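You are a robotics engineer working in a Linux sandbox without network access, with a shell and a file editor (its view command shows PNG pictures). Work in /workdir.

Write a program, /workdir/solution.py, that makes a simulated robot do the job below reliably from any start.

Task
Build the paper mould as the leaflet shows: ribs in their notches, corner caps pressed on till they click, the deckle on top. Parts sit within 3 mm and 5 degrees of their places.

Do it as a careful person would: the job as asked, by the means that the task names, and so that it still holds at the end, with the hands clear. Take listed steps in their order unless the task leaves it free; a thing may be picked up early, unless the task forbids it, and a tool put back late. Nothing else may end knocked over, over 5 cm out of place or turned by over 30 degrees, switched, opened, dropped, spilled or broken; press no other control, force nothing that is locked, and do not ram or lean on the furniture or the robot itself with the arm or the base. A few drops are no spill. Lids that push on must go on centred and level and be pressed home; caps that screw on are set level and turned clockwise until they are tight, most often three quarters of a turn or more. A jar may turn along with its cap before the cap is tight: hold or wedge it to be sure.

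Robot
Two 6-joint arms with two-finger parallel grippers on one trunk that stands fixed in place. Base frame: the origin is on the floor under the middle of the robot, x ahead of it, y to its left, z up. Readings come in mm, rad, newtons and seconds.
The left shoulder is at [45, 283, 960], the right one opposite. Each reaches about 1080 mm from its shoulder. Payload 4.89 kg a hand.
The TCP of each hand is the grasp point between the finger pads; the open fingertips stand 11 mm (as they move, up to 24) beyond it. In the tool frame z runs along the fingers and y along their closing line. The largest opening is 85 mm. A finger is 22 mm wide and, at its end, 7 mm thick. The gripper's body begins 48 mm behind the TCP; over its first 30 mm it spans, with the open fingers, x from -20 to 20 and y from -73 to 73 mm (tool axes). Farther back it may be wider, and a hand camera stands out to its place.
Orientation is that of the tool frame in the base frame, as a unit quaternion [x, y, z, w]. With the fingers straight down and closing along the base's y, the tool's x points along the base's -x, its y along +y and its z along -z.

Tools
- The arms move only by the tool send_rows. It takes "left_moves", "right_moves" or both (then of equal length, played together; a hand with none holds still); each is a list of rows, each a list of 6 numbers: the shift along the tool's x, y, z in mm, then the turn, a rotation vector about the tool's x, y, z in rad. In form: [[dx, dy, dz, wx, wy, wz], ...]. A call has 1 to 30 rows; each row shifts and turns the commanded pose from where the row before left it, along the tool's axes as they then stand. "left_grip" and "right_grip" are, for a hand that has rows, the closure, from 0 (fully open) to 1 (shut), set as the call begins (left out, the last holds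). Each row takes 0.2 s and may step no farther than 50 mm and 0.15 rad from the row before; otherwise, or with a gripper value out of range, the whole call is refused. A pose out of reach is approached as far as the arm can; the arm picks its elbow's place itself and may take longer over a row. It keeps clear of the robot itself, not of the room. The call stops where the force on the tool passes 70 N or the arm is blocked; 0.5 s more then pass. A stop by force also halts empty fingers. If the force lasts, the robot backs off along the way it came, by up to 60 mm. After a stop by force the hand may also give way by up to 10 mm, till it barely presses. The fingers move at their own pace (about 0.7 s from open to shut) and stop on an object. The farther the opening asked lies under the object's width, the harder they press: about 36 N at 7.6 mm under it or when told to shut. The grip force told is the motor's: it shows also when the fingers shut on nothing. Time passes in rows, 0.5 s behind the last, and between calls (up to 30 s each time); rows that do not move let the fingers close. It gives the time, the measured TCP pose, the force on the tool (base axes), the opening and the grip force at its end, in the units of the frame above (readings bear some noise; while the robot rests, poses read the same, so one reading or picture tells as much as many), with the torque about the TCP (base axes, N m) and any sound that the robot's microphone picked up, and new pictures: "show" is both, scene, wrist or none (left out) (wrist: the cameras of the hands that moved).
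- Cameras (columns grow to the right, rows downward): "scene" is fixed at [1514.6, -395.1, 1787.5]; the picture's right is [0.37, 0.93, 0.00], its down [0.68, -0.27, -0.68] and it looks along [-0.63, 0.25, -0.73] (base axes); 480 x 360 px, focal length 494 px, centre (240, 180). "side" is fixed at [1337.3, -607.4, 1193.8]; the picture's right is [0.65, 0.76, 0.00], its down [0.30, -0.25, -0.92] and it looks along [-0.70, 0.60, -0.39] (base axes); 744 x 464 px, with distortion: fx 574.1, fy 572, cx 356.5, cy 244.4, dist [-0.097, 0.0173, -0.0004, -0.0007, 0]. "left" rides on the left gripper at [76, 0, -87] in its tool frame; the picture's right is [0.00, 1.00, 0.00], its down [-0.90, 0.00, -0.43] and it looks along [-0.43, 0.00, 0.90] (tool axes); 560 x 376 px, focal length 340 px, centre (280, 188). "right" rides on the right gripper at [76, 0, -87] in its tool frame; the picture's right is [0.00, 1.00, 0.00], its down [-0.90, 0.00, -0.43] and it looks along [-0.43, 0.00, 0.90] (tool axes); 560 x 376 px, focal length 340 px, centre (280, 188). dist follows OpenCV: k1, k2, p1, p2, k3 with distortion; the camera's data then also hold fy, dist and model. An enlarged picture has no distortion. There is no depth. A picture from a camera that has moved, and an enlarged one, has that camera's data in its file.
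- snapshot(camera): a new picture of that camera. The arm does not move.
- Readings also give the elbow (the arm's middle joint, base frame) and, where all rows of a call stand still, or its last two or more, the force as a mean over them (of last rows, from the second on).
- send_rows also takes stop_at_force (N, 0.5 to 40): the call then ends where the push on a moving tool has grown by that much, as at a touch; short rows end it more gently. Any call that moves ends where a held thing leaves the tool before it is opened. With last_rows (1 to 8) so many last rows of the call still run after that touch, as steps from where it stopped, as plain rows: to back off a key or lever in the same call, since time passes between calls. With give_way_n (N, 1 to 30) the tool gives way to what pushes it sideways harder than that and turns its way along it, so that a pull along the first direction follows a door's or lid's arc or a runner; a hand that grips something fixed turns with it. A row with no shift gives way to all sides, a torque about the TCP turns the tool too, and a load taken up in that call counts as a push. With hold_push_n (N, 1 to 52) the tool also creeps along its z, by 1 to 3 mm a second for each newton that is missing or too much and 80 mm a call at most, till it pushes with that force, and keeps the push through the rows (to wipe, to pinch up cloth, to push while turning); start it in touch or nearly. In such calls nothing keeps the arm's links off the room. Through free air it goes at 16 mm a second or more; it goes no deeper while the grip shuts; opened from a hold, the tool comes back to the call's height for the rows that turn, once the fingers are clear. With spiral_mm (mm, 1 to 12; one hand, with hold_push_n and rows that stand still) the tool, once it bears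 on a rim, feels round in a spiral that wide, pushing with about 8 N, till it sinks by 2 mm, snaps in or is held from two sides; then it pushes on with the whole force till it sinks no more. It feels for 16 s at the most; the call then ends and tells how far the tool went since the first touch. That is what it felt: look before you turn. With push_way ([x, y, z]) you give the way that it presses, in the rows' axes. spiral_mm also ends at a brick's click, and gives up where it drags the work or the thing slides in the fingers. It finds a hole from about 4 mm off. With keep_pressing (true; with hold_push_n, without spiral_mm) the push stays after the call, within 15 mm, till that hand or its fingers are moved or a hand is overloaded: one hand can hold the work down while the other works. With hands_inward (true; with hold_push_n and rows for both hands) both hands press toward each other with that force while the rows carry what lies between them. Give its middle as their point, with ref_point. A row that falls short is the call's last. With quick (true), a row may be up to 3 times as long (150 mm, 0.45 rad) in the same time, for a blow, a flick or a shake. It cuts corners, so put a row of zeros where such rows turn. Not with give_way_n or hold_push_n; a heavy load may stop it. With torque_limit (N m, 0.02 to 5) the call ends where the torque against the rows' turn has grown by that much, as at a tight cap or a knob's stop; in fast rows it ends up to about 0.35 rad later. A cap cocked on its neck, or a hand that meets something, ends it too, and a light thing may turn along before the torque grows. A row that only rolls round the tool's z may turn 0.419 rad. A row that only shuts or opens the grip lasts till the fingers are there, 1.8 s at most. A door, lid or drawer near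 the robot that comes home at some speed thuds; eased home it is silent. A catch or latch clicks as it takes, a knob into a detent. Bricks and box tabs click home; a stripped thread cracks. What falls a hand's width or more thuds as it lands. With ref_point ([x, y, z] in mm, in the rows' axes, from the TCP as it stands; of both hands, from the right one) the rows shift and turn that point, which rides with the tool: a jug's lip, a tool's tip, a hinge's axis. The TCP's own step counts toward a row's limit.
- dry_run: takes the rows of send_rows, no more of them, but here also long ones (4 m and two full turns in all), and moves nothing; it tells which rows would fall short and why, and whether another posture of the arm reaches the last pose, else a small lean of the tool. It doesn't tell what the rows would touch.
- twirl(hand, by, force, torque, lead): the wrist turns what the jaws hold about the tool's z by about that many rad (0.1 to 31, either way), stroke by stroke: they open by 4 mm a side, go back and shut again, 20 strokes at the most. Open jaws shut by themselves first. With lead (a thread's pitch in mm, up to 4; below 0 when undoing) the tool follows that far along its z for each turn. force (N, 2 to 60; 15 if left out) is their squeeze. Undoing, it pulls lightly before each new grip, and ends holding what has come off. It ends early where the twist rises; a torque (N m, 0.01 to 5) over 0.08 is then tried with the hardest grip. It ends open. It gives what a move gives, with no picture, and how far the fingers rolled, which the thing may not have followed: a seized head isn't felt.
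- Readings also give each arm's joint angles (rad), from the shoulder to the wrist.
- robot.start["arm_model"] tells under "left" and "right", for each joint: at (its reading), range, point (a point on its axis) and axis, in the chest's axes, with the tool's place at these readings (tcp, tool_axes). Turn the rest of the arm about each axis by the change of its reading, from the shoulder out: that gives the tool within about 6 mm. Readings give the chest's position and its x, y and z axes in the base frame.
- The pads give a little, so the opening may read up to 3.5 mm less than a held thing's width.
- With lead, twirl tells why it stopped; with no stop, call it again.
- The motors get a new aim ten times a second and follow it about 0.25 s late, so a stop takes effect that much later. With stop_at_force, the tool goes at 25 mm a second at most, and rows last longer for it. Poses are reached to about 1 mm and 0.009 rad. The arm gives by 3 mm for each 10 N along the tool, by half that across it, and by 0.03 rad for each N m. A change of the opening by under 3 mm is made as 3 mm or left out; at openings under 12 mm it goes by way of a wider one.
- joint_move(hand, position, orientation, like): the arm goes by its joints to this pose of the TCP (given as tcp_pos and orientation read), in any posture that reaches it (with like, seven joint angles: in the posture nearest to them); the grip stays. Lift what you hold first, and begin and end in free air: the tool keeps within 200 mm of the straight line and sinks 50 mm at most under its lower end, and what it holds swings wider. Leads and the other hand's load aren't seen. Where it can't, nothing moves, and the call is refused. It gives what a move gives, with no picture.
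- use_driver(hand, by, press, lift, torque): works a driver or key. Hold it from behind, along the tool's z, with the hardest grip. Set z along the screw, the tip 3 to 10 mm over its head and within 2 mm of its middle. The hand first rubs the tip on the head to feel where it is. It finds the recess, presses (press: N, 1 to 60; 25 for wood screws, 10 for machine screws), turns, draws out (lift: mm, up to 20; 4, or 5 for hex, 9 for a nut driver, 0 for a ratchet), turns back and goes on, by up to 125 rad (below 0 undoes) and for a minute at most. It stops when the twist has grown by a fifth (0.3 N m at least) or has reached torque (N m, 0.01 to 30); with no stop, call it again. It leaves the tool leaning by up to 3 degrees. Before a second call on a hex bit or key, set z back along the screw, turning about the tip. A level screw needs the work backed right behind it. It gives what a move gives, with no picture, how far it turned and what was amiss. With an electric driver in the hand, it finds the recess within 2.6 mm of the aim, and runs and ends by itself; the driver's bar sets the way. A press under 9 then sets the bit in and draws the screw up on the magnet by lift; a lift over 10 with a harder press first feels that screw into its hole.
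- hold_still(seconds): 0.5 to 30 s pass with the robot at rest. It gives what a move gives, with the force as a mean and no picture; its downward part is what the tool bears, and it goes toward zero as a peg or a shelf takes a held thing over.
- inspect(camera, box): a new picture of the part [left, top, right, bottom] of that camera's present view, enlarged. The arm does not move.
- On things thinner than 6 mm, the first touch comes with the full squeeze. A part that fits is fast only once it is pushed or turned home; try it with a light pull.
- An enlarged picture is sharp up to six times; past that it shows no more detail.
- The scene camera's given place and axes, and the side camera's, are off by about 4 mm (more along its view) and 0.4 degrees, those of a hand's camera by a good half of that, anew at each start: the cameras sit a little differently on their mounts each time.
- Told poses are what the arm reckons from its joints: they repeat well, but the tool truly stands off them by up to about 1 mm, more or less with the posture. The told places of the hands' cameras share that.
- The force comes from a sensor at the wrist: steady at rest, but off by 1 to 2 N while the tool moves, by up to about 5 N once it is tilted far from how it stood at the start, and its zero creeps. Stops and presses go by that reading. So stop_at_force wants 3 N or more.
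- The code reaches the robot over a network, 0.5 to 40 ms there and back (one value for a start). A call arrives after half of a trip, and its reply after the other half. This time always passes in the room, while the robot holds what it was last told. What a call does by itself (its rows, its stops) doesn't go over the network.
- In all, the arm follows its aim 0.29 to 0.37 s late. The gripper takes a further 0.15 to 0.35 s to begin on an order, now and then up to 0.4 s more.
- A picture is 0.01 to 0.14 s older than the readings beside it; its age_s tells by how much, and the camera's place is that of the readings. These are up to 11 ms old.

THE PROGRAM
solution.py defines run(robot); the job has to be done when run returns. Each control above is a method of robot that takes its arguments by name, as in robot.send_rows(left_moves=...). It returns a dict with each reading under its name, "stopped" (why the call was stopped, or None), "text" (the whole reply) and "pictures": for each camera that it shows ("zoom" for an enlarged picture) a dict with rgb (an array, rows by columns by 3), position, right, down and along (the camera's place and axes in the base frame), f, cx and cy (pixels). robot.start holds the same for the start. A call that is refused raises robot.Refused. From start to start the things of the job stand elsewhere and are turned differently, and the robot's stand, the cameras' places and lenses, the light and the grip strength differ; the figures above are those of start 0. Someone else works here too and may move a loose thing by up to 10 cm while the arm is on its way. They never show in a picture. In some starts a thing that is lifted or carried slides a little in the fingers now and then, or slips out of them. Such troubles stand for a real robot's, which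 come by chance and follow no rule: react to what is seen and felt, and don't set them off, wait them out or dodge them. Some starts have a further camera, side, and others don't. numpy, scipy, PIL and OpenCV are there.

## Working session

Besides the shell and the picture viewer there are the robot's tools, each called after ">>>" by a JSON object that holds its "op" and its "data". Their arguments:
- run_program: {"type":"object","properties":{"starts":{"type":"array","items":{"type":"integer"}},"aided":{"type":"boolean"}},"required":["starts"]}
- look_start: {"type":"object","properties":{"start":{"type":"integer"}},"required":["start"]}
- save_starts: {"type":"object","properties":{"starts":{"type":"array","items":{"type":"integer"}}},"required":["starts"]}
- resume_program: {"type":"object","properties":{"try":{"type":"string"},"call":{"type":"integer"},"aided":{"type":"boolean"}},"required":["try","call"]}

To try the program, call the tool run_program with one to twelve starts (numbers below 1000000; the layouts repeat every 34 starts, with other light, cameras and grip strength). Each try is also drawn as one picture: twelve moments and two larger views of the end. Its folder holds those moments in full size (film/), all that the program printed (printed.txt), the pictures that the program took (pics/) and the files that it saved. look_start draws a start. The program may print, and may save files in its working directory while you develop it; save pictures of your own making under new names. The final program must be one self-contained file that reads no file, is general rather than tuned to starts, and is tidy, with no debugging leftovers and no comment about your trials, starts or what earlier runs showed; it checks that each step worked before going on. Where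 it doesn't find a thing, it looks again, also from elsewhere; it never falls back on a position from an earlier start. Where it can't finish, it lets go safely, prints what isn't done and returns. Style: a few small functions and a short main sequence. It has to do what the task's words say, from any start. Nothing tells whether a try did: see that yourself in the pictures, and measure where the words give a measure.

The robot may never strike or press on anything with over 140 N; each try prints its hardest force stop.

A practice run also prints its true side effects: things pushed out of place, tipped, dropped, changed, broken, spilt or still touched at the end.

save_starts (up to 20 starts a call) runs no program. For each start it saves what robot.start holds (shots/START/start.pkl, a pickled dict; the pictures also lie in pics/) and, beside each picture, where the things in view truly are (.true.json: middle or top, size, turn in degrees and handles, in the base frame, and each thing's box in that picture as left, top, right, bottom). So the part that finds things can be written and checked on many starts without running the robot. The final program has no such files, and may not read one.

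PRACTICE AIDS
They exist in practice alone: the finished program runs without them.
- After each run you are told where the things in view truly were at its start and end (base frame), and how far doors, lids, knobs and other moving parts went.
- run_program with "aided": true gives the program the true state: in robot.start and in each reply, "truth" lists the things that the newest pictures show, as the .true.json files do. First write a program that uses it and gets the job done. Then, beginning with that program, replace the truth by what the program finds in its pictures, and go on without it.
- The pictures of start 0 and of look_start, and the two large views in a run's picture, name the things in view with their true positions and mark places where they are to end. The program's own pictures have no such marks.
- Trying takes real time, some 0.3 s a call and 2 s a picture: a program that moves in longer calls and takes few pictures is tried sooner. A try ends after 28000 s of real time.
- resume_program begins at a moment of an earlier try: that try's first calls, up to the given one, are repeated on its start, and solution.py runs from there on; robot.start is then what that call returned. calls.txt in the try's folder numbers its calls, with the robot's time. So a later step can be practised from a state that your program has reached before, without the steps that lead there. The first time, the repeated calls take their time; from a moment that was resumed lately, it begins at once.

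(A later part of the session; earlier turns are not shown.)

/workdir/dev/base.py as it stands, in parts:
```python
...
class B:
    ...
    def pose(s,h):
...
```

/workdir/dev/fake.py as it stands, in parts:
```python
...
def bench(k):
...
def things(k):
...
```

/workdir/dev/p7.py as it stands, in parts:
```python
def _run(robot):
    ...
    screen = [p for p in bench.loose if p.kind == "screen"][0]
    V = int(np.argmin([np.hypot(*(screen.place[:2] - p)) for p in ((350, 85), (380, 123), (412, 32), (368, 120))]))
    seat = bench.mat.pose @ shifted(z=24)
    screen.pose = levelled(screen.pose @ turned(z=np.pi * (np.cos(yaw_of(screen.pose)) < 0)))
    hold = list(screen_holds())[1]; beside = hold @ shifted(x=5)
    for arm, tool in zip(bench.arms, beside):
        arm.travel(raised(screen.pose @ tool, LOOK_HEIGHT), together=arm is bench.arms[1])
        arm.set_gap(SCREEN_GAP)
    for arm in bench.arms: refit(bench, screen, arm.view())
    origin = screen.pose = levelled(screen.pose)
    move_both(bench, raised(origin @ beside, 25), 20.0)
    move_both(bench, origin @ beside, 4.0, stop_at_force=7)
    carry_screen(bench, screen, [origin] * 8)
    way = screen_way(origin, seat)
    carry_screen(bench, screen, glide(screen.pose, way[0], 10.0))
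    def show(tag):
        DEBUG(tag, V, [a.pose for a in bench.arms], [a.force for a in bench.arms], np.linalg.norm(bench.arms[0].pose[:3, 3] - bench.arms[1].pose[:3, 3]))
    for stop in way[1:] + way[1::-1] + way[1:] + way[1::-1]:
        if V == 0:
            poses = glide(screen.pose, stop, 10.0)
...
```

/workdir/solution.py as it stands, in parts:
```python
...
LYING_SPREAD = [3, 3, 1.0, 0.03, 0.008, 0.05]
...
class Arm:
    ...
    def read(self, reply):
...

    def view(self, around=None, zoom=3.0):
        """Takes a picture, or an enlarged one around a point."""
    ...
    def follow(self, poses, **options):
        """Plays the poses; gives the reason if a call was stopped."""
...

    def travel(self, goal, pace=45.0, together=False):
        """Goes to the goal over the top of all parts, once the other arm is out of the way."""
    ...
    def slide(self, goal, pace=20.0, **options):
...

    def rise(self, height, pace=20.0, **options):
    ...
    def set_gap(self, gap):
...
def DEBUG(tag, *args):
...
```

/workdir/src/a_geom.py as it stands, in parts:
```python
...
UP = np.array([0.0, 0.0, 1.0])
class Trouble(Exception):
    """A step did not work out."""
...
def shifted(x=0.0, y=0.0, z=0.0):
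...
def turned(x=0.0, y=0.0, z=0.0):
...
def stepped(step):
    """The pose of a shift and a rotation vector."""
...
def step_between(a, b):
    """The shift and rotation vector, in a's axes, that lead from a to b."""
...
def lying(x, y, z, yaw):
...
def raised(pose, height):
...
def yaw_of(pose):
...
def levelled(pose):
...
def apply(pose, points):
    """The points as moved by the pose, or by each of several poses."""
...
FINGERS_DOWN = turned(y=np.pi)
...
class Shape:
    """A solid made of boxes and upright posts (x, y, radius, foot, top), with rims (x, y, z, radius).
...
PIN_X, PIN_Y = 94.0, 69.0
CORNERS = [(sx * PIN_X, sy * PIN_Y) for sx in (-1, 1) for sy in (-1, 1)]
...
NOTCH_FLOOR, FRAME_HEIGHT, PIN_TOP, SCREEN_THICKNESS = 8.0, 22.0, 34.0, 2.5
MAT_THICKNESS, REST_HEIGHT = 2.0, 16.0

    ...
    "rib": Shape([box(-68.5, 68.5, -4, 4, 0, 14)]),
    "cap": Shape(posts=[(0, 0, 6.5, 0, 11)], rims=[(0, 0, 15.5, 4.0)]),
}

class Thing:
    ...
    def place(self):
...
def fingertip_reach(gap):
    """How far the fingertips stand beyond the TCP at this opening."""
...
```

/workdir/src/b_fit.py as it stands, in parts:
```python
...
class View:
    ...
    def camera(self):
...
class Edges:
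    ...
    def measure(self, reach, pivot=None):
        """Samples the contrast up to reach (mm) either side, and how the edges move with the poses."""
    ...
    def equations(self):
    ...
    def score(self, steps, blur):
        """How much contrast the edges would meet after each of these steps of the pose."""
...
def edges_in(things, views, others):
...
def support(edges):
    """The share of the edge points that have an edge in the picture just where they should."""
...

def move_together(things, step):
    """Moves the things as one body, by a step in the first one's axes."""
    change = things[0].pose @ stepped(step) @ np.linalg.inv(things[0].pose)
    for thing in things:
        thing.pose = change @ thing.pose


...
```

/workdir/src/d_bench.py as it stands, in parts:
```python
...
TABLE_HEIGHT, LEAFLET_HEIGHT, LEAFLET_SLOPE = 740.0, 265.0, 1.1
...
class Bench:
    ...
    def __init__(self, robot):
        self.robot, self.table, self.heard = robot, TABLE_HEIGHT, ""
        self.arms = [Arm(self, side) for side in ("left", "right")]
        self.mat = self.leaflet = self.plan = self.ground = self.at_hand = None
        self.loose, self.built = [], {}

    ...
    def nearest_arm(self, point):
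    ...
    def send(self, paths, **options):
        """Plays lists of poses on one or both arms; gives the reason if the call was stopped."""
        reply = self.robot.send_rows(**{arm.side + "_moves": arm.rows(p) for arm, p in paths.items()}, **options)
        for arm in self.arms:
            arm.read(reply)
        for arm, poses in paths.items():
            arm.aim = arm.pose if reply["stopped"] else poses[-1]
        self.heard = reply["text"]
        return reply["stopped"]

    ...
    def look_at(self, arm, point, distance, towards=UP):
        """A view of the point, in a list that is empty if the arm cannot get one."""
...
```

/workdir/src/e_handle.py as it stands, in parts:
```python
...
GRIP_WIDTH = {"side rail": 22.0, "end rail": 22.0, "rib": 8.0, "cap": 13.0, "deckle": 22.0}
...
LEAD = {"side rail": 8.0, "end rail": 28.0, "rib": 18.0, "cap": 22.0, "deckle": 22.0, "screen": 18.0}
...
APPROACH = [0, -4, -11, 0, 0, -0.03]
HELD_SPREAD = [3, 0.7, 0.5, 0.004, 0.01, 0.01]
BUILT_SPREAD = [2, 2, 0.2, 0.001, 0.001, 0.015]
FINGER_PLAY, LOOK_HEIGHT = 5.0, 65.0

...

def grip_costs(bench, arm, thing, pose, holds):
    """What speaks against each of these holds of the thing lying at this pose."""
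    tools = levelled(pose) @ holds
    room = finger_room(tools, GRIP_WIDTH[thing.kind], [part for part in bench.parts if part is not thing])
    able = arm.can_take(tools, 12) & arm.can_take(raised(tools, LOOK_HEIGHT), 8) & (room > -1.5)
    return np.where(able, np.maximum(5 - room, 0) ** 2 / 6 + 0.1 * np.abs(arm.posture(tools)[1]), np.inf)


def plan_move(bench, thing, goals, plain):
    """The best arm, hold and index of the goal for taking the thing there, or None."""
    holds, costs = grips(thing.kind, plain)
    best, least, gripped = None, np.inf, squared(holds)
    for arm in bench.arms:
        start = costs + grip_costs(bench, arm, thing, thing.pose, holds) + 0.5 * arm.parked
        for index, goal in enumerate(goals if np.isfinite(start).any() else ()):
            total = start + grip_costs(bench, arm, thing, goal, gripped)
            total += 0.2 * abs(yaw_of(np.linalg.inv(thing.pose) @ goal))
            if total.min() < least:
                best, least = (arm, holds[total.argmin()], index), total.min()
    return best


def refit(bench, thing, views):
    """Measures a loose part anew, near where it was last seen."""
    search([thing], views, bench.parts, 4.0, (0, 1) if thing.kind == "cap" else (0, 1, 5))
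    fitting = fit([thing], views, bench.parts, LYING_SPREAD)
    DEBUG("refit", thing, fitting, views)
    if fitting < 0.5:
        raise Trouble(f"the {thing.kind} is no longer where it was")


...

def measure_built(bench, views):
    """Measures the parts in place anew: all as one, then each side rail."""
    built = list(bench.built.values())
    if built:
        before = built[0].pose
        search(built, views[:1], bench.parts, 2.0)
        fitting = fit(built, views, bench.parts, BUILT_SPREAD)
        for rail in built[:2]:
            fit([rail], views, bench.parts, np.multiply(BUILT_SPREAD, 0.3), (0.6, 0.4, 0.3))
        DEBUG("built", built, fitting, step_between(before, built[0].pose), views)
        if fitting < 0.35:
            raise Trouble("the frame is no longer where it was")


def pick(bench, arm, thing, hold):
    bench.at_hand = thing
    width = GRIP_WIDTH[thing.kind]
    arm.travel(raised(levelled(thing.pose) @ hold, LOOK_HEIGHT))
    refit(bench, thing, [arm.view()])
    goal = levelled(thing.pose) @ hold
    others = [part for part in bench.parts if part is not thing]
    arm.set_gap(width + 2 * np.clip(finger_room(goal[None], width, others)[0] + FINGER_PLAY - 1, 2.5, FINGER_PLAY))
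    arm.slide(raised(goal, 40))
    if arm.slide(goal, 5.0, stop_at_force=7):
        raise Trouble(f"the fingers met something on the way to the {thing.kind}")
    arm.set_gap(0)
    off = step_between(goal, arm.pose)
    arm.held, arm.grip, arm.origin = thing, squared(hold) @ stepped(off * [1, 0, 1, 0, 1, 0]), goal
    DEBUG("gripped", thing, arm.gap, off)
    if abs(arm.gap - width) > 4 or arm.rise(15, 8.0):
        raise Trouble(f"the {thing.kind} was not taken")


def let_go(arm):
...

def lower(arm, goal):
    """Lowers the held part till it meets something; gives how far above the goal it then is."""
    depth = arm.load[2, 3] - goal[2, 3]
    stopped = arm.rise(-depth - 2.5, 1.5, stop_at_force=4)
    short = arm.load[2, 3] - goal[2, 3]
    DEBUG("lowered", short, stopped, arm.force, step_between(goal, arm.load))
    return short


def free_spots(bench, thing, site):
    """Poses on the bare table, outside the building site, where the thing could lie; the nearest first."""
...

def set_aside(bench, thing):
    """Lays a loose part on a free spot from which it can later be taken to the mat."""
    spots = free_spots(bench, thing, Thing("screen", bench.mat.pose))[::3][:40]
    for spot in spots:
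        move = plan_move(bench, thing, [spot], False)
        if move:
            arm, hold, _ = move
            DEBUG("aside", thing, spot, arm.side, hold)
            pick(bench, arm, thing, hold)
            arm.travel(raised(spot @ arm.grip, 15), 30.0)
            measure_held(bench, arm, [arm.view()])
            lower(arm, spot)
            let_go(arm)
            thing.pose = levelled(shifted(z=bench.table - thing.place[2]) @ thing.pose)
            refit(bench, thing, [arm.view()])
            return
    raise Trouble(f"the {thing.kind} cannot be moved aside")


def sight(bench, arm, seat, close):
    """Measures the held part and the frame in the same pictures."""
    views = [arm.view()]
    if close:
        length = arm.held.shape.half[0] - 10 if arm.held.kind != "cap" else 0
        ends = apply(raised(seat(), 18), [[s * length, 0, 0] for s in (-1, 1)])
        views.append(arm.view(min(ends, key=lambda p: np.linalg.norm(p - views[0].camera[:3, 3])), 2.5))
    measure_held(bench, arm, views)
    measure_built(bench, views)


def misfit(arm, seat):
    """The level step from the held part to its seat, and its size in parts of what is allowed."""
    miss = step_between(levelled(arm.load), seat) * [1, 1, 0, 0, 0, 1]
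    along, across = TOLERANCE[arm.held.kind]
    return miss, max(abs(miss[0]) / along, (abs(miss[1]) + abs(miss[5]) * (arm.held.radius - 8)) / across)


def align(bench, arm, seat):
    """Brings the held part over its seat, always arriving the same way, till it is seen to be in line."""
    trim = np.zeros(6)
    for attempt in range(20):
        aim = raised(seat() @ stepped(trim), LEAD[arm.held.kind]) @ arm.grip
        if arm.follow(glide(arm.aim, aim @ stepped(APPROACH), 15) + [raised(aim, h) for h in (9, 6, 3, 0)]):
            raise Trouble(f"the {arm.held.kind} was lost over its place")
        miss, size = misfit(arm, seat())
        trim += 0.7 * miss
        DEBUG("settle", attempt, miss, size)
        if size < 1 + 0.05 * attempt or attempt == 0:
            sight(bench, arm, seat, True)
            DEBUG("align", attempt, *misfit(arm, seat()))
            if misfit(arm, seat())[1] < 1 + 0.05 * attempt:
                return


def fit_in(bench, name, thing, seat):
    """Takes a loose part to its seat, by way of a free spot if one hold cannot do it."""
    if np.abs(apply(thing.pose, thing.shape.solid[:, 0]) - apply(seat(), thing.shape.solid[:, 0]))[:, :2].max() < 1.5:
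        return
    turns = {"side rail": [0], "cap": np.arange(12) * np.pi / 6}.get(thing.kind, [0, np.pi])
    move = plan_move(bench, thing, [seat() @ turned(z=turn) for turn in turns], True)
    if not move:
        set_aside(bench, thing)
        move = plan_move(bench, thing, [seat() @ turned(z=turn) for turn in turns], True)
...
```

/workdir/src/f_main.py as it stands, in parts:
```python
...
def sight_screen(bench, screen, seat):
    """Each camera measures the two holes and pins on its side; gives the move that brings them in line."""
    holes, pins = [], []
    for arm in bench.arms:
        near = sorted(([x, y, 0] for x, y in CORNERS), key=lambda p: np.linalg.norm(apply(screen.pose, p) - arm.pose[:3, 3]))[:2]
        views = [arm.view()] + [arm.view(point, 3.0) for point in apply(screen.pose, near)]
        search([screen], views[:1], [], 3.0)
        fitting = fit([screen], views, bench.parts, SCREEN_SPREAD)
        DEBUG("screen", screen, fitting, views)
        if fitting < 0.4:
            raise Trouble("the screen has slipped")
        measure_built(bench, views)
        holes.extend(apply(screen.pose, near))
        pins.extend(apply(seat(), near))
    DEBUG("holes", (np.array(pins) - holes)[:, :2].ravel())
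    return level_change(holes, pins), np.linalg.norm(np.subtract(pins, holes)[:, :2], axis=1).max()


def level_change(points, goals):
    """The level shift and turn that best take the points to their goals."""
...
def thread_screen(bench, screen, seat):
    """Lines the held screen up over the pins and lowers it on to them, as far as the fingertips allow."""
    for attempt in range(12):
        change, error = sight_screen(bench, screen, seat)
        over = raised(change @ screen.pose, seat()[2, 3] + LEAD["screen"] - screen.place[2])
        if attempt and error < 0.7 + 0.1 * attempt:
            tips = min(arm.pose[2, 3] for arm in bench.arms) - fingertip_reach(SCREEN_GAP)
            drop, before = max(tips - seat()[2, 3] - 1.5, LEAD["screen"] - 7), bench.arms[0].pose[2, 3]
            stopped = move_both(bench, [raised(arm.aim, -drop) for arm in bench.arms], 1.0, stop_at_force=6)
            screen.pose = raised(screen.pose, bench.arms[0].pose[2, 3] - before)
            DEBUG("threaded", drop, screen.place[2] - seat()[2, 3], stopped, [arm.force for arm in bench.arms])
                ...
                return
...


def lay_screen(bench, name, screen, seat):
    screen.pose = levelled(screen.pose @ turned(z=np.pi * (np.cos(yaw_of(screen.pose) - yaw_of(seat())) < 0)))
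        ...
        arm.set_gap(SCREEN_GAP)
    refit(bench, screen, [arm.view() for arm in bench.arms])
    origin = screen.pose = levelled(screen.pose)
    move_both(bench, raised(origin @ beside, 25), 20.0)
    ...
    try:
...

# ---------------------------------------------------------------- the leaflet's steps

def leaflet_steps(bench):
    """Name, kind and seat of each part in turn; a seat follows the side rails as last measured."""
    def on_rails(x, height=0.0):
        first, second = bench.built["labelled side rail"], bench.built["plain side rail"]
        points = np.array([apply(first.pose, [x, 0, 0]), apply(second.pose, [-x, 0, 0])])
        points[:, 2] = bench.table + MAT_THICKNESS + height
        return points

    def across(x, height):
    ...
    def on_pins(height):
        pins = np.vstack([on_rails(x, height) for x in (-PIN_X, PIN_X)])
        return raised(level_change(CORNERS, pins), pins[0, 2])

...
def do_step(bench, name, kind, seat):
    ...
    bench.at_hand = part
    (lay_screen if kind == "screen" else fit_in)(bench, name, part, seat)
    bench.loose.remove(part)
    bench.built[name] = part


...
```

```bash
cd /workdir && cp -r src /tmp/src_bak && python3 - <<'EOF'
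def cut(s, a, b=None):
    i = s.index(a); j = s.index(b, i) if b else len(s)
    return s[:i], s[j:]
def sub(s, a, b):
    assert s.count(a) == 1, (a, s.count(a))
    return s.replace(a, b)

s = open('src/b_fit.py').read()
h, t = cut(s, 'def move_together(')
s = h + '''def move_together(things, pivot, step):
    """Moves the things as one body, by a step in the pivot's axes; gives the moved pivot."""
    moved = pivot @ stepped(step)
    for thing in things:
        thing.pose = moved @ np.linalg.inv(pivot) @ thing.pose
    return moved


def search(things, views, others, reach, axes=(0, 1, 5), pivot=None):
    """Moves the things as one, by up to reach along or about these axes, to where they fit best."""
    edges, pivot = edges_in(things, views, others), things[0].pose if pivot is None else pivot
    if not edges:
        return
    steps = np.zeros((13 ** len(axes), 6))
    steps[:, axes] = list(itertools.product(np.linspace(-reach, reach, 13), repeat=len(axes)))
    worth = 1 - 0.02 * (steps ** 2).sum(1) / reach ** 2
    steps[:, 3:] /= max(things[0].radius, 40)
    for e in edges:
        e.measure(2 * reach, pivot)
    worth *= sum(e.score(steps, reach / 10) for e in edges)
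    move_together(things, pivot, steps[worth.argmax()])


def fit(things, views, others, spread, reaches=(1.5, 1.0, 0.6, 0.4), pivot=None):
    """Refines the pose of things that move as one, known to within spread; gives the support."""
    edges, pivot = edges_in(things, views, others), things[0].pose if pivot is None else pivot
    prior, start = np.diag(1 / np.square(spread)), pivot
    for reach in reaches if edges else ():
        lhs, rhs = prior.copy(), -prior @ step_between(start, pivot)
        for e in edges:
            e.measure(reach, pivot)
            offset, weight = e.equations()
            lhs += e.by_pose.T * weight @ e.by_pose
            rhs += e.by_pose.T * weight @ offset
        pivot = move_together(things, pivot, np.linalg.solve(lhs, rhs))
    return support(edges)
'''
open('src/b_fit.py', 'w').write(s)

s = open('src/a_geom.py').read()
s = sub(s, '''rims=[(0, 0, 15.5, 4.0)]),
''', '''rims=[(0, 0, CAP_HEIGHT, 4.0)]),
    "pin": Shape(posts=[(0, 0, 3, -1, 6.5)], rims=[(0, 0, PIN_TOP - FRAME_HEIGHT - SCREEN_THICKNESS, 1.8)]),
''')
s = sub(s, 'MAT_THICKNESS, REST_HEIGHT = 2.0, 16.0', 'MAT_THICKNESS, REST_HEIGHT, CAP_HEIGHT = 2.0, 16.0, 15.5')
open('src/a_geom.py', 'w').write(s)

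s = open('src/d_bench.py').read()
s = sub(s, 'robot, TABLE_HEIGHT, ""', 'robot, TABLE_HEIGHT, []')
s = sub(s, 'self.heard = reply["text"]', 'self.heard.append(str(reply.get("heard")))')
open('src/d_bench.py', 'w').write(s)

s = open('src/e_handle.py').read()
s = sub(s, '''HELD_SPREAD = [3, 0.7, 0.5, 0.004, 0.01, 0.01]
BUILT_SPREAD = [2, 2, 0.2, 0.001, 0.001, 0.015]
''', '''HELD_SPREAD = [3, 0.7, 0.7, 0.004, 0.02, 0.01]
FRAME_SPREAD = [2, 2, 0.7, 0.003, 0.003, 0.015]
LEVEL_SPREAD = [1, 1, 0.001, 0.00001, 0.00001, 0.01]
''')
s = sub(s, '''def plan_move(bench, thing, goals, plain):
    """The best arm, hold and index of the goal for taking the thing there, or None."""''', '''def plan_move(bench, thing, pose, goals, plain):
    """The best arm, hold and index of the goal for taking the thing there from this pose, or None."""''')
s = sub(s, 'grip_costs(bench, arm, thing, thing.pose, holds)', 'grip_costs(bench, arm, thing, pose, holds)')
s = sub(s, 'np.linalg.inv(thing.pose) @ goal))', 'np.linalg.inv(pose) @ goal))')
h, t = cut(s, 'def refit(', 'def pick(')
s = h + '''def refit(bench, thing, view):
    """Measures a loose part anew, near where it was last seen."""
    search([thing], [view], bench.parts, 4.0, (0, 1) if thing.kind == "cap" else (0, 1, 5))
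    fitting = fit([thing], [view], bench.parts, LYING_SPREAD)
    DEBUG("refit", thing, fitting, view)
    if fitting < 0.5:
        raise Trouble(f"the {thing.kind} is no longer where it was")


def check_hold(arm):
    if abs(arm.gap - GRIP_WIDTH[arm.held.kind]) > 4:
        raise Trouble(f"the {arm.held.kind} is not in the fingers")


def measure_held(bench, arm, views):
    """Finds how the part sits in the fingers, also after it has slid in them."""
    check_hold(arm)
    thing, pads, trials = arm.held, arm.pose @ shifted(z=11), []
    for reach in (0, 3, 8):
        thing.pose = arm.load
        if reach:
            search([thing], views[:1], [], reach, (0, 2, 4), pads)
        trials.append((fit([thing], views, bench.parts, HELD_SPREAD, pivot=pads), thing.pose))
        if reach and max(trial[0] for trial in trials) > 0.7:
            break
    fitting, thing.pose = max(trials, key=lambda trial: trial[0])
    DEBUG("held", thing, [t[0] for t in trials], step_between(arm.load, thing.pose), views)
    if fitting < 0.4:
        raise Trouble(f"the {thing.kind} does not sit in the fingers")
    arm.grip = np.linalg.inv(thing.pose) @ arm.pose


def frame_middle(bench):
    return bench.built["labelled side rail"].pose @ shifted(y=PIN_Y)


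def measure_frame(bench, views):
    """Measures the parts in place anew, as one body."""
    built = list(bench.built.values())
    if built:
        middle = frame_middle(bench)
        move_together(built, middle, step_between(middle, levelled(middle)))
        search(built, views[:1], bench.parts, 3.0, pivot=frame_middle(bench))
        fitting = fit(built, views, bench.parts, FRAME_SPREAD, pivot=frame_middle(bench))
        DEBUG("frame", fitting, step_between(middle, frame_middle(bench)), views)
        if fitting < 0.35:
            raise Trouble("the frame is no longer where it was")


def measure_pin(bench, seat, views):
    """Measures the pin at this seat by itself, and shifts the frame to suit."""
    pin = Thing("pin", seat)
    fitting = fit([pin], views, [part for part in bench.loose if part.kind == "cap"], LEVEL_SPREAD)
    DEBUG("pin", fitting, step_between(seat, pin.pose))
    if fitting > 0.5:
        move_together(bench.built.values(), seat, step_between(seat, pin.pose) * [1, 1, 0, 0, 0, 0])


''' + t
s = sub(s, 'refit(bench, thing, [arm.view()])\n    goal', 'refit(bench, thing, arm.view())\n    goal')
s = sub(s, '''    if abs(arm.gap - width) > 4 or arm.rise(15, 8.0):
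        raise Trouble(f"the {thing.kind} was not taken")
''', '''    arm.rise(15, 8.0)
    check_hold(arm)
''')
s = sub(s, '''def lower(arm, goal):''', '''def lower(arm, goal, force=4):''')
s = sub(s, '''arm.rise(-depth - 2.5, 1.5, stop_at_force=4)''', '''arm.rise(-depth - 2.5 - force / 4, 1.5, stop_at_force=force)''')
h, t = cut(s, 'def set_aside(', 'def misfit(')
s = h + '''def set_aside(bench, thing):
    """Lays a loose part on a free spot from which it can later be taken to the mat."""
    on_mat = [bench.mat.pose @ shifted(z=30) @ turned(z=k * np.pi / 2) for k in range(4)]
    for spot in free_spots(bench, thing, Thing("screen", bench.mat.pose))[::3][:60]:
        move = plan_move(bench, thing, thing.pose, [spot], False)
        if move and plan_move(bench, thing, spot, on_mat, True):
            arm, hold, _ = move
            DEBUG("aside", thing, spot, arm.side, hold)
            pick(bench, arm, thing, hold)
            arm.travel(raised(spot @ arm.grip, 15), 30.0)
            measure_held(bench, arm, [arm.view()])
            lower(arm, spot)
            let_go(arm)
            thing.pose = levelled(shifted(z=bench.table - thing.place[2]) @ thing.pose)
            refit(bench, thing, arm.view())
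            return
    raise Trouble(f"the {thing.kind} cannot be moved aside")


def sight(bench, arm, seat, close):
    """Measures the held part and the frame in the same pictures."""
    views = [arm.view()]
    if close:
        length = arm.held.shape.half[0] - 10 if arm.held.kind != "cap" else 0
        ends = apply(raised(seat(), 18), [[s * length, 0, 0] for s in (-1, 1)])
        views.append(arm.view(min(ends, key=lambda p: np.linalg.norm(p - views[0].camera[:3, 3])), 2.5))
    measure_held(bench, arm, views)
    measure_frame(bench, views)
    if close and arm.held.kind == "cap":
        measure_pin(bench, seat(), views[1:])


''' + t
s = sub(s, '''            raise Trouble(f"the {arm.held.kind} was lost over its place")
''', '''            raise Trouble(f"the {arm.held.kind} was lost over its place")
        check_hold(arm)
''')
h, t = cut(s, 'def fit_in(')
s = h + '''def insert(bench, arm, seat):
    """Lowers the held part into its seat; where it meets a rim, lifts it and lines it up anew."""
    kind = arm.held.kind
    for _ in range(6):
        align(bench, arm, seat)
        short = lower(arm, seat(), 5 if kind in ("rib", "side rail") else 9)
        check_hold(arm)
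        if short < (4.5 if kind == "cap" else 3):
            return
        arm.rise(max(LEAD[kind] - short, 6), 6.0)
    raise Trouble(f"the {kind} does not go into its place")


def press_cap(bench, arm, seat):
    """Presses the cap with the shut fingertips till it clicks."""
    turns = np.array([levelled(seat) @ lying(0, 0, CAP_HEIGHT + fingertip_reach(0), k * np.pi / 6) @ FINGERS_DOWN for k in range(12)])
    touch = max(turns, key=lambda pose: pose[:3, 0] @ arm.aim[:3, 0])
    arm.set_gap(0)
    for _ in range(3):
        arm.slide(raised(touch, 8), 12.0)
        arm.rise(-12, 1.5, stop_at_force=5)
        DEBUG("touch", step_between(touch, arm.pose), arm.force)
        for force in (25, 40, 52):
            if "snap" not in "".join(bench.heard):
                arm.follow([arm.aim] * 8, hold_push_n=force)
                DEBUG("pressed", force, step_between(touch, arm.pose), arm.force, bench.heard[-1])
                arm.aim = arm.pose
        arm.rise(20, 5.0)
        if "snap" in "".join(bench.heard):
            arm.set_gap(85)
            return
    arm.set_gap(85)
    raise Trouble("the cap does not click")


def fit_in(bench, thing, seat):
    """Takes a loose part to its seat, by way of a free spot if one hold cannot do it."""
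    turns = {"side rail": [0], "cap": np.arange(12) * np.pi / 6}.get(thing.kind, [0, np.pi])
    goals, plain = [seat() @ turned(z=turn) for turn in turns], thing.kind != "deckle"
    move = plan_move(bench, thing, thing.pose, goals, plain)
    if not move and plain:
        set_aside(bench, thing)
        move = plan_move(bench, thing, thing.pose, goals, plain)
    if not move:
        raise Trouble(f"no hold takes the {thing.kind} to its place")
    arm, hold, index = move
    DEBUG("fit in", thing, arm.side, hold)

    def goal():
        return seat() @ turned(z=turns[index])

    pick(bench, arm, thing, hold)
    arm.travel(raised(goal() @ arm.grip, 55), 30.0)
    sight(bench, arm, goal, False)
    bench.heard.clear()
    insert(bench, arm, goal)
    let_go(arm)
    if thing.kind == "cap" and "snap" not in "".join(bench.heard):
        press_cap(bench, arm, goal())
    thing.pose = lying(*thing.place[:2], goal()[2, 3], yaw_of(thing.pose))
    return arm


def offset_from(thing, seat):
    """How far the thing's farthest point lies from where it would in the seat, seen from above."""
    turns = [0] if thing.kind == "side rail" else [0, np.pi]
    points = thing.shape.solid.reshape(-1, 3) * (thing.kind != "cap")
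    return min(np.linalg.norm((apply(thing.pose, points) - apply(seat @ turned(z=turn), points))[:, :2], axis=1).max()
               for turn in turns)


def inspect_frame(bench, arm, part, seat):
    """Looks down on the frame, measures its parts singly and checks that this one is in its seat."""
    views = bench.look_at(arm, bench.mat.place + 20 * UP, 260)
    views += [arm.view(point, 2.0) for point in apply(bench.mat.pose, [[-60, 0, 20], [60, 0, 20]])]
    before = seat()
    measure_frame(bench, views)
    part.pose = seat() @ np.linalg.inv(before) @ part.pose
    for other in bench.built.values() if "screen" not in bench.built and part.kind != "screen" else ():
        old = other.pose
        fit([other], views, bench.parts, LEVEL_SPREAD, (1, 0.6, 0.4))
        DEBUG("  single", other, step_between(old, other.pose))
    search([part], views, bench.parts, 2.0, (0, 1) if part.kind == "cap" else (0, 1, 5))
    fitting = fit([part], views, bench.parts, LEVEL_SPREAD if bench.built else FRAME_SPREAD)
    DEBUG("placed", part, fitting, offset_from(part, seat()), step_between(seat(), part.pose), views)
    if fitting < 0.5 or offset_from(part, seat()) > 2.5:
        raise Trouble(f"the {part.kind} is not in its place")
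'''
open('src/e_handle.py', 'w').write(s)

s = open('src/f_main.py').read()
s = sub(s, '''        measure_built(bench, views)
        holes''', '''        measure_frame(bench, views)
        holes''')
s = sub(s, '''    return level_change(holes, pins), np.linalg.norm(np.subtract(pins, holes)[:, :2], axis=1).max()
''', '''    change = level_change(holes, pins)
    return change, np.linalg.norm(apply(change, holes) - holes, axis=1).max()
''')
s = sub(s, 'error < 0.7 + 0.1 * attempt', 'error < 0.5 + 0.1 * attempt')
s = sub(s, 'def lay_screen(bench, name, screen, seat):', 'def lay_screen(bench, screen, seat):')
s = sub(s, '''    refit(bench, screen, [arm.view() for arm in bench.arms])
''', '''    for arm in bench.arms:
        refit(bench, screen, arm.view())
''')
h, t = cut(s, '''    for arm in bench.arms:
        arm.set_gap(85)
        views''', '\n\n# ---------------------------------------------------------------- the leaflet')
s = h + '''    for arm in bench.arms:
        arm.set_gap(85)
    return bench.nearest_arm(screen.place)
''' + t
s = sub(s, '''        points = np.array([apply(first.pose, [x, 0, 0]), apply(second.pose, [-x, 0, 0])])
        points[:, 2] = bench.table + MAT_THICKNESS + height
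        return points
''', '''        return np.array([apply(first.pose, [x, 0, height]), apply(second.pose, [-x, 0, height])])
''')
s = sub(s, 'level_change(CORNERS, pins), pins[0, 2])', 'level_change(CORNERS, pins), pins[:, 2].mean())')
s = sub(s, '''    (lay_screen if kind == "screen" else fit_in)(bench, name, part, seat)
''', '''    arm = bench.nearest_arm(bench.mat.place)
    if offset_from(part, seat()) > 1.5:
        arm = (lay_screen if kind == "screen" else fit_in)(bench, part, seat)
    inspect_frame(bench, arm, part, seat)
''')
open('src/f_main.py', 'w').write(s)
print("ok")
EOF
dev/build.sh dev/p7.py && python3 -m pyflakes solution.py | head
```

```text
ok
1525 solution.py
python3.13: No module named pyflakes
```

>>> {"op": "run_program", "data": {"starts": [0,1,2,3]}}

```text
start 0: the program ran to its end; ended at 126 s after 80 calls; force stops 0; side effects: pm rest on the floor; picture: runs/018_start0/film.png
truly, at the start (base frame, mm): labelled side rail middle [650.0, -49.0, 759.0], turned 0.0 degrees; plain side rail middle [685.0, -174.0, 757.0], turned -178.0 degrees; end rail middle [490.0, -113.0, 751.0], turned 15.0 degrees; end rail middle [426.0, -101.0, 751.0], turned 0.0 degrees; mould rib middle [637.0, -121.0, 747.0], turned 85.0 degrees; mould rib middle [745.0, 102.0, 749.0], turned -162.0 degrees; mould rib middle [883.0, -118.0, 747.0], turned -14.0 degrees; mould rib middle [968.0, -133.0, 747.0], turned -154.0 degrees; wire screen middle [350.0, 85.0, 757.0], turned -5.0 degrees; deckle frame middle [912.0, 69.0, 746.0], turned -1.0 degrees; corner cap middle [343.0, -36.0, 748.0], turned 53.0 degrees; corner cap middle [656.0, -4.0, 750.0], turned -149.0 degrees; corner cap middle [383.0, -116.0, 748.0], turned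 -163.0 degrees; corner cap middle [621.0, 67.0, 750.0], turned -63.0 degrees; mould leaflet middle [694.0, 328.0, 873.0], turned 8.0 degrees
truly, at the end (base frame, mm): labelled side rail middle [650.0, -49.0, 759.0], turned 0.0 degrees; plain side rail middle [685.0, -174.0, 757.0], turned -178.0 degrees; end rail middle [490.0, -113.0, 751.0], turned 15.0 degrees; end rail middle [426.0, -103.0, 751.0], turned 0.0 degrees; mould rib middle [637.0, -121.0, 747.0], turned 85.0 degrees; mould rib middle [754.0, 105.0, 746.0], turned 164.0 degrees; mould rib middle [883.0, -118.0, 747.0], turned -14.0 degrees; mould rib middle [968.0, -133.0, 747.0], turned -154.0 degrees; wire screen middle [419.0, 42.0, 753.0], turned 0.0 degrees; deckle frame middle [912.0, 69.0, 746.0], turned -1.0 degrees; corner cap middle [343.0, -36.0, 748.0], turned 53.0 degrees; corner cap middle [656.0, -4.0, 750.0], turned -149.0 degrees; corner cap middle [383.0, -116.0, 748.0], turned -163.0 degrees; corner cap middle [621.0, 67.0, 750.0], turned -63.0 degrees; mould leaflet middle [694.0, 328.0, 873.0], turned 8.0 degrees
last):
  File "solution.py", line 1481, in run
    _run(_D["rec"])
    ~~~~^^^^^^^^^^^
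  File "solution.py", line 1511, in _run
    carry_screen(bench, screen, poses[i:i + 3]); show("go")
    ~~~~~~~~~~~~^^^^^^^^^^^^^^^^^^^^^^^^^^^^^^^
  File "solution.py", line 1268, in carry_screen
    raise Trouble("the hands have no hold on the screen")
<run_path>.Trouble: the hands have no hold on the screen

start 1: the program ran to its end; ended at 182 s after 109 calls; force stops 0; side effects: none; picture: runs/018_start1/film.png
truly, at the start (base frame, mm): labelled side rail middle [611.0, -94.0, 758.0], turned -3.0 degrees; plain side rail middle [612.0, -145.0, 757.0], turned 179.0 degrees; end rail middle [449.0, -113.0, 751.0], turned -10.0 degrees; end rail middle [350.0, -101.0, 751.0], turned 173.0 degrees; mould rib middle [563.0, 44.0, 749.0], turned -7.0 degrees; mould rib middle [755.0, -114.0, 747.0], turned 0.0 degrees; mould rib middle [845.0, -93.0, 747.0], turned 1.0 degrees; mould rib middle [917.0, -133.0, 747.0], turned 157.0 degrees; wire screen middle [368.0, 120.0, 757.0], turned -4.0 degrees; deckle frame middle [861.0, 78.0, 746.0], turned 180.0 degrees; corner cap middle [286.0, -136.0, 748.0], turned -50.0 degrees; corner cap middle [354.0, -209.0, 748.0], turned 105.0 degrees; corner cap middle [548.0, -198.0, 748.0], turned -4.0 degrees; corner cap middle [400.0, -184.0, 748.0], turned 108.0 degrees; mould leaflet middle [593.0, 346.0, 873.0], turned 2.0 degrees
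truly, at the end (base frame, mm): labelled side rail middle [611.0, -94.0, 758.0], turned -3.0 degrees; plain side rail middle [612.0, -145.0, 757.0], turned 179.0 degrees; end rail middle [449.0, -113.0, 751.0], turned -10.0 degrees; end rail middle [350.0, -101.0, 751.0], turned 173.0 degrees; mould rib middle [563.0, 44.0, 749.0], turned -7.0 degrees; mould rib middle [755.0, -114.0, 747.0], turned 0.0 degrees; mould rib middle [845.0, -93.0, 747.0], turned 1.0 degrees; mould rib middle [917.0, -133.0, 747.0], turned 157.0 degrees; wire screen middle [368.0, 120.0, 757.0], turned -4.0 degrees; deckle frame middle [861.0, 78.0, 746.0], turned 180.0 degrees; corner cap middle [286.0, -136.0, 748.0], turned -50.0 degrees; corner cap middle [354.0, -209.0, 748.0], turned 105.0 degrees; corner cap middle [548.0, -198.0, 748.0], turned -4.0 degrees; corner cap middle [400.0, -184.0, 748.0], turned 108.0 degrees; mould leaflet middle [593.0, 346.0, 873.0], turned 2.0 degrees
le "solution.py", line 1481, in run
    _run(_D["rec"])
    ~~~~^^^^^^^^^^^
  File "solution.py", line 1498, in _run
    for arm in bench.arms: refit(bench, screen, arm.view())
                           ~~~~~^^^^^^^^^^^^^^^^^^^^^^^^^^^
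  File "solution.py", line 958, in refit
    raise Trouble(f"the {thing.kind} is no longer where it was")
<run_path>.Trouble: the screen is no longer where it was

start 2: the program ran to its end; ended at 237 s after 111 calls; force stops 0; side effects: pm wire is still touched; picture: runs/018_start2/film.png
truly, at the start (base frame, mm): labelled side rail middle [701.0, -79.0, 759.0], turned -158.0 degrees; plain side rail middle [721.0, -181.0, 757.0], turned 169.0 degrees; end rail middle [619.0, 38.0, 753.0], turned -124.0 degrees; end rail middle [397.0, -73.0, 751.0], turned -10.0 degrees; mould rib middle [889.0, -114.0, 747.0], turned 3.0 degrees; mould rib middle [848.0, -131.0, 747.0], turned 0.0 degrees; mould rib middle [1029.0, -114.0, 747.0], turned 1.0 degrees; mould rib middle [950.0, -124.0, 747.0], turned -6.0 degrees; wire screen middle [380.0, 123.0, 757.0], turned -8.0 degrees; deckle frame middle [928.0, 101.0, 746.0], turned -165.0 degrees; corner cap middle [565.0, -157.0, 748.0], turned 177.0 degrees; corner cap middle [298.0, -133.0, 748.0], turned 88.0 degrees; corner cap middle [446.0, -192.0, 748.0], turned -87.0 degrees; corner cap middle [305.0, 2.0, 748.0], turned -43.0 degrees; mould leaflet middle [594.0, 338.0, 873.0], turned 1.0 degrees
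truly, at the end (base frame, mm): labelled side rail middle [701.0, -79.0, 759.0], turned -158.0 degrees; plain side rail middle [721.0, -181.0, 757.0], turned 169.0 degrees; end rail middle [619.0, 38.0, 753.0], turned -124.0 degrees; end rail middle [397.0, -73.0, 751.0], turned -10.0 degrees; mould rib middle [889.0, -114.0, 747.0], turned 3.0 degrees; mould rib middle [848.0, -131.0, 747.0], turned 0.0 degrees; mould rib middle [1029.0, -114.0, 747.0], turned 1.0 degrees; mould rib middle [950.0, -124.0, 747.0], turned -6.0 degrees; wire screen middle [379.0, 123.0, 790.0], turned -8.0 degrees; deckle frame middle [928.0, 101.0, 746.0], turned -165.0 degrees; corner cap middle [565.0, -157.0, 748.0], turned 177.0 degrees; corner cap middle [298.0, -133.0, 748.0], turned 88.0 degrees; corner cap middle [446.0, -192.0, 748.0], turned -87.0 degrees; corner cap middle [305.0, 2.0, 748.0], turned -43.0 degrees; wire rest middle [380.0, 123.0, 748.0], turned -8.0 degrees; mould leaflet middle [594.0, 338.0, 873.0], turned 1.0 degrees

start 3: the program ran to its end; ended at 86 s after 50 calls; force stops 0; side effects: none; picture: runs/018_start3/film.png
truly, at the start (base frame, mm): labelled side rail middle [700.0, -99.0, 759.0], turned 0.0 degrees; plain side rail middle [695.0, -195.0, 757.0], turned -178.0 degrees; end rail middle [532.0, -150.0, 751.0], turned 1.0 degrees; end rail middle [459.0, -158.0, 751.0], turned -9.0 degrees; mould rib middle [754.0, -22.0, 749.0], turned -124.0 degrees; mould rib middle [630.0, 2.0, 749.0], turned -152.0 degrees; mould rib middle [899.0, -217.0, 747.0], turned -118.0 degrees; mould rib middle [1083.0, -202.0, 747.0], turned 141.0 degrees; wire screen middle [412.0, 32.0, 757.0], turned -3.0 degrees; deckle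 frame middle [1006.0, 47.0, 746.0], turned 19.0 degrees; corner cap middle [570.0, -134.0, 748.0], turned 4.0 degrees; corner cap middle [656.0, -244.0, 748.0], turned -39.0 degrees; corner cap middle [648.0, -155.0, 748.0], turned 22.0 degrees; corner cap middle [356.0, -135.0, 748.0], turned 110.0 degrees; mould leaflet middle [596.0, 260.0, 873.0], turned -7.0 degrees
truly, at the end (base frame, mm): labelled side rail middle [700.0, -99.0, 759.0], turned 0.0 degrees; plain side rail middle [695.0, -195.0, 757.0], turned -178.0 degrees; end rail middle [532.0, -150.0, 751.0], turned 1.0 degrees; end rail middle [459.0, -158.0, 751.0], turned -9.0 degrees; mould rib middle [754.0, -22.0, 749.0], turned -124.0 degrees; mould rib middle [630.0, 2.0, 749.0], turned -152.0 degrees; mould rib middle [899.0, -217.0, 747.0], turned -118.0 degrees; mould rib middle [1083.0, -202.0, 747.0], turned 141.0 degrees; wire screen middle [412.0, 32.0, 757.0], turned -3.0 degrees; deckle frame middle [1006.0, 47.0, 746.0], turned 19.0 degrees; corner cap middle [570.0, -134.0, 748.0], turned 4.0 degrees; corner cap middle [656.0, -244.0, 748.0], turned -39.0 degrees; corner cap middle [648.0, -155.0, 748.0], turned 22.0 degrees; corner cap middle [356.0, -135.0, 748.0], turned 110.0 degrees; mould leaflet middle [596.0, 260.0, 873.0], turned -7.0 degrees
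le "solution.py", line 1481, in run
    _run(_D["rec"])
    ~~~~^^^^^^^^^^^
  File "solution.py", line 1498, in _run
    for arm in bench.arms: refit(bench, screen, arm.view())
                           ~~~~~^^^^^^^^^^^^^^^^^^^^^^^^^^^
  File "solution.py", line 958, in refit
    raise Trouble(f"the {thing.kind} is no longer where it was")
<run_path>.Trouble: the screen is no longer where it was
```

```bash
cd /workdir && for k in 0 1 2 3; do echo == $k; grep -v -E "trials|workplace|calibration|loose|CRASH" runs/018_start$k/log.txt | cut -c1-250 | tail -32; done
```

```text
== 0
#65 go 0 (P[735.5  20.3 802.4][-179.9    0.     0. ] P[503.4  19.5 802.5][-179.8    0.   179.9]) ([ 1.6 -0.5 -0.7] [-1.7  0.1 -0.5]) 232.10
#66 carry 209.40 [ 4.5 -0.3 -0.7] [-5.4  0.  -0.7]
#66 go 0 (P[764.6  20.7 803.1][-179.9   -0.2    0.2] P[533.2  19.2 802.9][-179.8   -0.1  179.8]) ([ 4.5 -0.3 -0.7] [-5.4  0.  -0.7]) 231.40
#67 carry 209.41 [ 1.6 -0.7 -0.9] [-2.  -0.5 -0.6]
#67 go 0 (P[735.1  20.4 802.2][-179.9   -0.2    0.1] P[503.7  18.7 802.5][-179.8    0.1  179.8]) ([ 1.6 -0.7 -0.9] [-2.  -0.5 -0.6]) 231.41
#68 carry 209.81 [ 2.4 -0.7 -0.3] [-2.4  0.1  0.2]
#68 go 0 (P[705.5  20.7 802.6][-179.9   -0.2   -0. ] P[473.7  18.5 803. ][-179.8    0.1  179.9]) ([ 2.4 -0.7 -0.3] [-2.4  0.1  0.2]) 231.81
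#69 carry 209.80 [ 1.8 -0.8 -0.4] [-2.1 -0.2 -0.4]
#69 go 0 (P[675.4  20.1 802.5][-179.9   -0.2    0.1] P[443.6  19.2 802.1][-179.8    0.1  179.9]) ([ 1.8 -0.8 -0.4] [-2.1 -0.2 -0.4]) 231.80
#70 carry 209.81 [ 3.2 -0.1 -0.6] [-3.  -0.3 -0.7]
#70 go 0 (P[645.7  20.3 802.8][-179.9   -0.2    0.1] P[413.9  18.3 803. ][-179.8    0.   179.8]) ([ 3.2 -0.1 -0.6] [-3.  -0.3 -0.7]) 231.81
#71 carry 209.40 [ 1.2 -0.4 -0.8] [-1.6  0.2 -0.7]
#71 go 0 (P[615.7  20.3 802.5][-179.9   -0.2   -0. ] P[384.3  19.4 802.3][-179.8    0.1  179.9]) ([ 1.2 -0.4 -0.8] [-1.6  0.2 -0.7]) 231.40
#72 carry 209.51 [ 6.  -0.3  0. ] [-5.1 -0.2 -0.4]
#72 go 0 (P[588.7  30.2 802.8][-179.9   -0.3   -0.5] P[357.2  32.1 801.9][179.7  -0.2 179. ]) ([ 6.  -0.3  0. ] [-5.1 -0.2 -0.4]) 231.51
#73 carry 209.47 [ 5.1 -0.8 -0.5] [-5.  -0.1  0. ]
#73 go 0 (P[562.1  39.7 802.7][-180.    -0.1   -1.4] P[330.7  45.5 802. ][-179.9   -0.1  178.2]) ([ 5.1 -0.8 -0.5] [-5.  -0.1  0. ]) 231.47
#74 carry 209.23 [ 3.3 -1.7  0.1] [-2.5  0.  -0.9]
#74 go 0 (P[536.1  49.2 802.5][-179.9   -0.2   -2.2] P[305.1  59.4 802.4][179.9  -0.3 177. ]) ([ 3.3 -1.7  0.1] [-2.5  0.  -0.9]) 231.23
#75 SOUND heard: thud
#75 carry 209.20 [ 4.5 -0.8 -1.1] [-5.9  0.   0.1]
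#75 go 0 (P[509.6  59.2 802.7][179.8  -0.2  -3.2] P[278.8  72.8 802.2][179.7  -0.2 176.1]) ([ 4.5 -0.8 -1.1] [-5.9  0.   0.1]) 231.20
#76 carry 208.84 [ 4.6 -1.1 -1.2] [-5.   0.2 -0.4]
#76 go 0 (P[482.4  68.9 802.3][-180.    -0.3   -4. ] P[252.2  86.1 801.8][179.9  -0.3 175.2]) ([ 4.6 -1.1 -1.2] [-5.   0.2 -0.4]) 230.84
#77 carry 209.22 [ 8.  -1.6 -1. ] [-8.4 -0.2  0. ]
#77 go 0 (P[465.3  74.8 803. ][-179.9   -0.3   -4.5] P[235.   95.4 802.3][-179.9   -0.2  174.8]) ([ 8.  -1.6 -1. ] [-8.4 -0.2  0. ]) 231.22
#78 carry 209.16 [ 4.6 -0.4 -0.4] [-5.8  0.  -0.7]
#78 go 0 (P[491.4  65.6 802.3][-180.    -0.2   -3.8] P[260.8  81.7 802.6][-179.8   -0.2  175.5]) ([ 4.6 -0.4 -0.4] [-5.8  0.  -0.7]) 231.16
#79 carry 209.05 [ 3.5 -0.6 -0.3] [-4.  -0.3  0.1]
#79 go 0 (P[517.9  55.9 802.5][179.7  -0.2  -3. ] P[287.2  68.7 802.7][179.9  -0.2 176.2]) ([ 3.5 -0.6 -0.3] [-4.  -0.3  0.1]) 231.05
#80 carry 206.29 [-0.6 -0.7 -0.3] [-0.3  0.   0. ]
#80 end 125.70 172.69 12.92
== 1
#108 refit <screen [367.8 120.1 756.1] -4.0> 0.63 v108
#109 refit <screen [368.3 120.4 756.2] -4.2> 0.45 v109
#109 end None 186.25 20.91
== 2
#90 refit <screen [380.4 122.9 755.6] -8.2> 0.62 v90
#91 refit <screen [379.3 122.7 755.9] -8.3> 0.63 v91
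#94 carry 210.20 [11.9 -2.3  0.7] [-11.9   1.2   2.2]
#95 carry 210.23 [11.8 -1.6 -0.8] [-11.4   1.8  -0.5]
#96 carry 210.16 [12.7 -3.4  0.3] [-12.9   3.6  -0.5]
#97 carry 210.30 [11.5 -1.7 -0.3] [-11.3   1.9  -0.1]
#97 go 1 (P[629.3  21.3 802.5][180.   -0.2   0.3] P[397.   20.  802.8][ 179.8   -0.3 -179.7]) ([11.5 -1.7 -0.3] [-11.3   1.9  -0.1]) 232.30
#98 carry 210.00 [12.2 -1.8  0.1] [-12.5   2.4  -0.2]
#99 carry 210.41 [13.6 -2.2 -0.3] [-12.8   2.6  -0.4]
#99 go 1 (P[765.3  21.7 801.8][180.   -0.2   0.5] P[532.9  19.9 803.1][ 179.8   -0.5 -179.5]) ([13.6 -2.2 -0.3] [-12.8   2.6  -0.4]) 232.41
#100 carry 210.21 [13.3 -1.8  0. ] [-12.1   2.5  -0.5]
#101 carry 210.21 [12.2 -1.9  0.1] [-11.1   2.4  -0.6]
#101 go 1 (P[629.6  21.7 802.5][179.9  -0.2   0.3] P[397.4  20.1 803.3][ 179.7   -0.3 -179.7]) ([12.2 -1.9  0.1] [-11.1   2.4  -0.6]) 232.21
#102 carry 210.39 [12.  -1.6 -0.1] [-11.6   1.4  -0.2]
#103 carry 210.09 [13.3 -0.9  0.4] [-13.3   1.2   0. ]
#103 go 1 (P[493.5 106.8 803.3][179.9  -0.5  -8.1] P[263.7 139.3 803.4][-180.    -0.5  172. ]) ([13.3 -0.9  0.4] [-13.3   1.2   0. ]) 232.09
#104 carry 210.25 [11.3 -1.3 -0.3] [-11.3   2.5   0.3]
#105 carry 210.01 [11.  -2.  -0.5] [-11.5   2.   -0.7]
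#105 go 1 (P[629.5  21.7 802.9][179.9  -0.3   0.3] P[397.5  19.7 803. ][ 180.    -0.7 -179.7]) ([11.  -2.  -0.5] [-11.5   2.   -0.7]) 232.01
#106 carry 209.81 [11.7 -2.3 -0.1] [-12.4   3.   -0.7]
#107 carry 209.81 [11.5 -1.8  0.2] [-10.9   2.   -0.5]
#107 go 1 (P[764.9  21.8 802.5][179.9  -0.3   0.5] P[533.1  19.9 802.7][ 180.    -0.8 -179.7]) ([11.5 -1.8  0.2] [-10.9   2.   -0.5]) 231.81
#108 carry 210.11 [13.1 -1.7  0.1] [-12.    2.5  -0.3]
#109 carry 209.91 [13.1 -2.1  0.4] [-12.1   2.2  -0.1]
#109 go 1 (P[629.7  22.  802.8][179.8  -0.5   0.3] P[397.8  19.7 803.3][ 180.    -0.8 -179.7]) ([13.1 -2.1  0.4] [-12.1   2.2  -0.1]) 231.91
#110 carry 210.07 [12.7 -1.  -0.2] [-11.7   0.9  -0.6]
#111 carry 209.83 [12.4 -0.9 -0.2] [-11.    1.6  -0.8]
#111 go 1 (P[493.4 106.8 804.1][-179.8   -0.6   -8.1] P[263.8 138.9 803.2][179.7  -0.6 171.9]) ([12.4 -0.9 -0.2] [-11.    1.6  -0.8]) 231.83
#111 end 237.20 354.41 17.69
== 3
#50 refit <screen [411.2  32.2 755.8] -2.9> 0.42 v50
#50 end None 94.14 12.73
```

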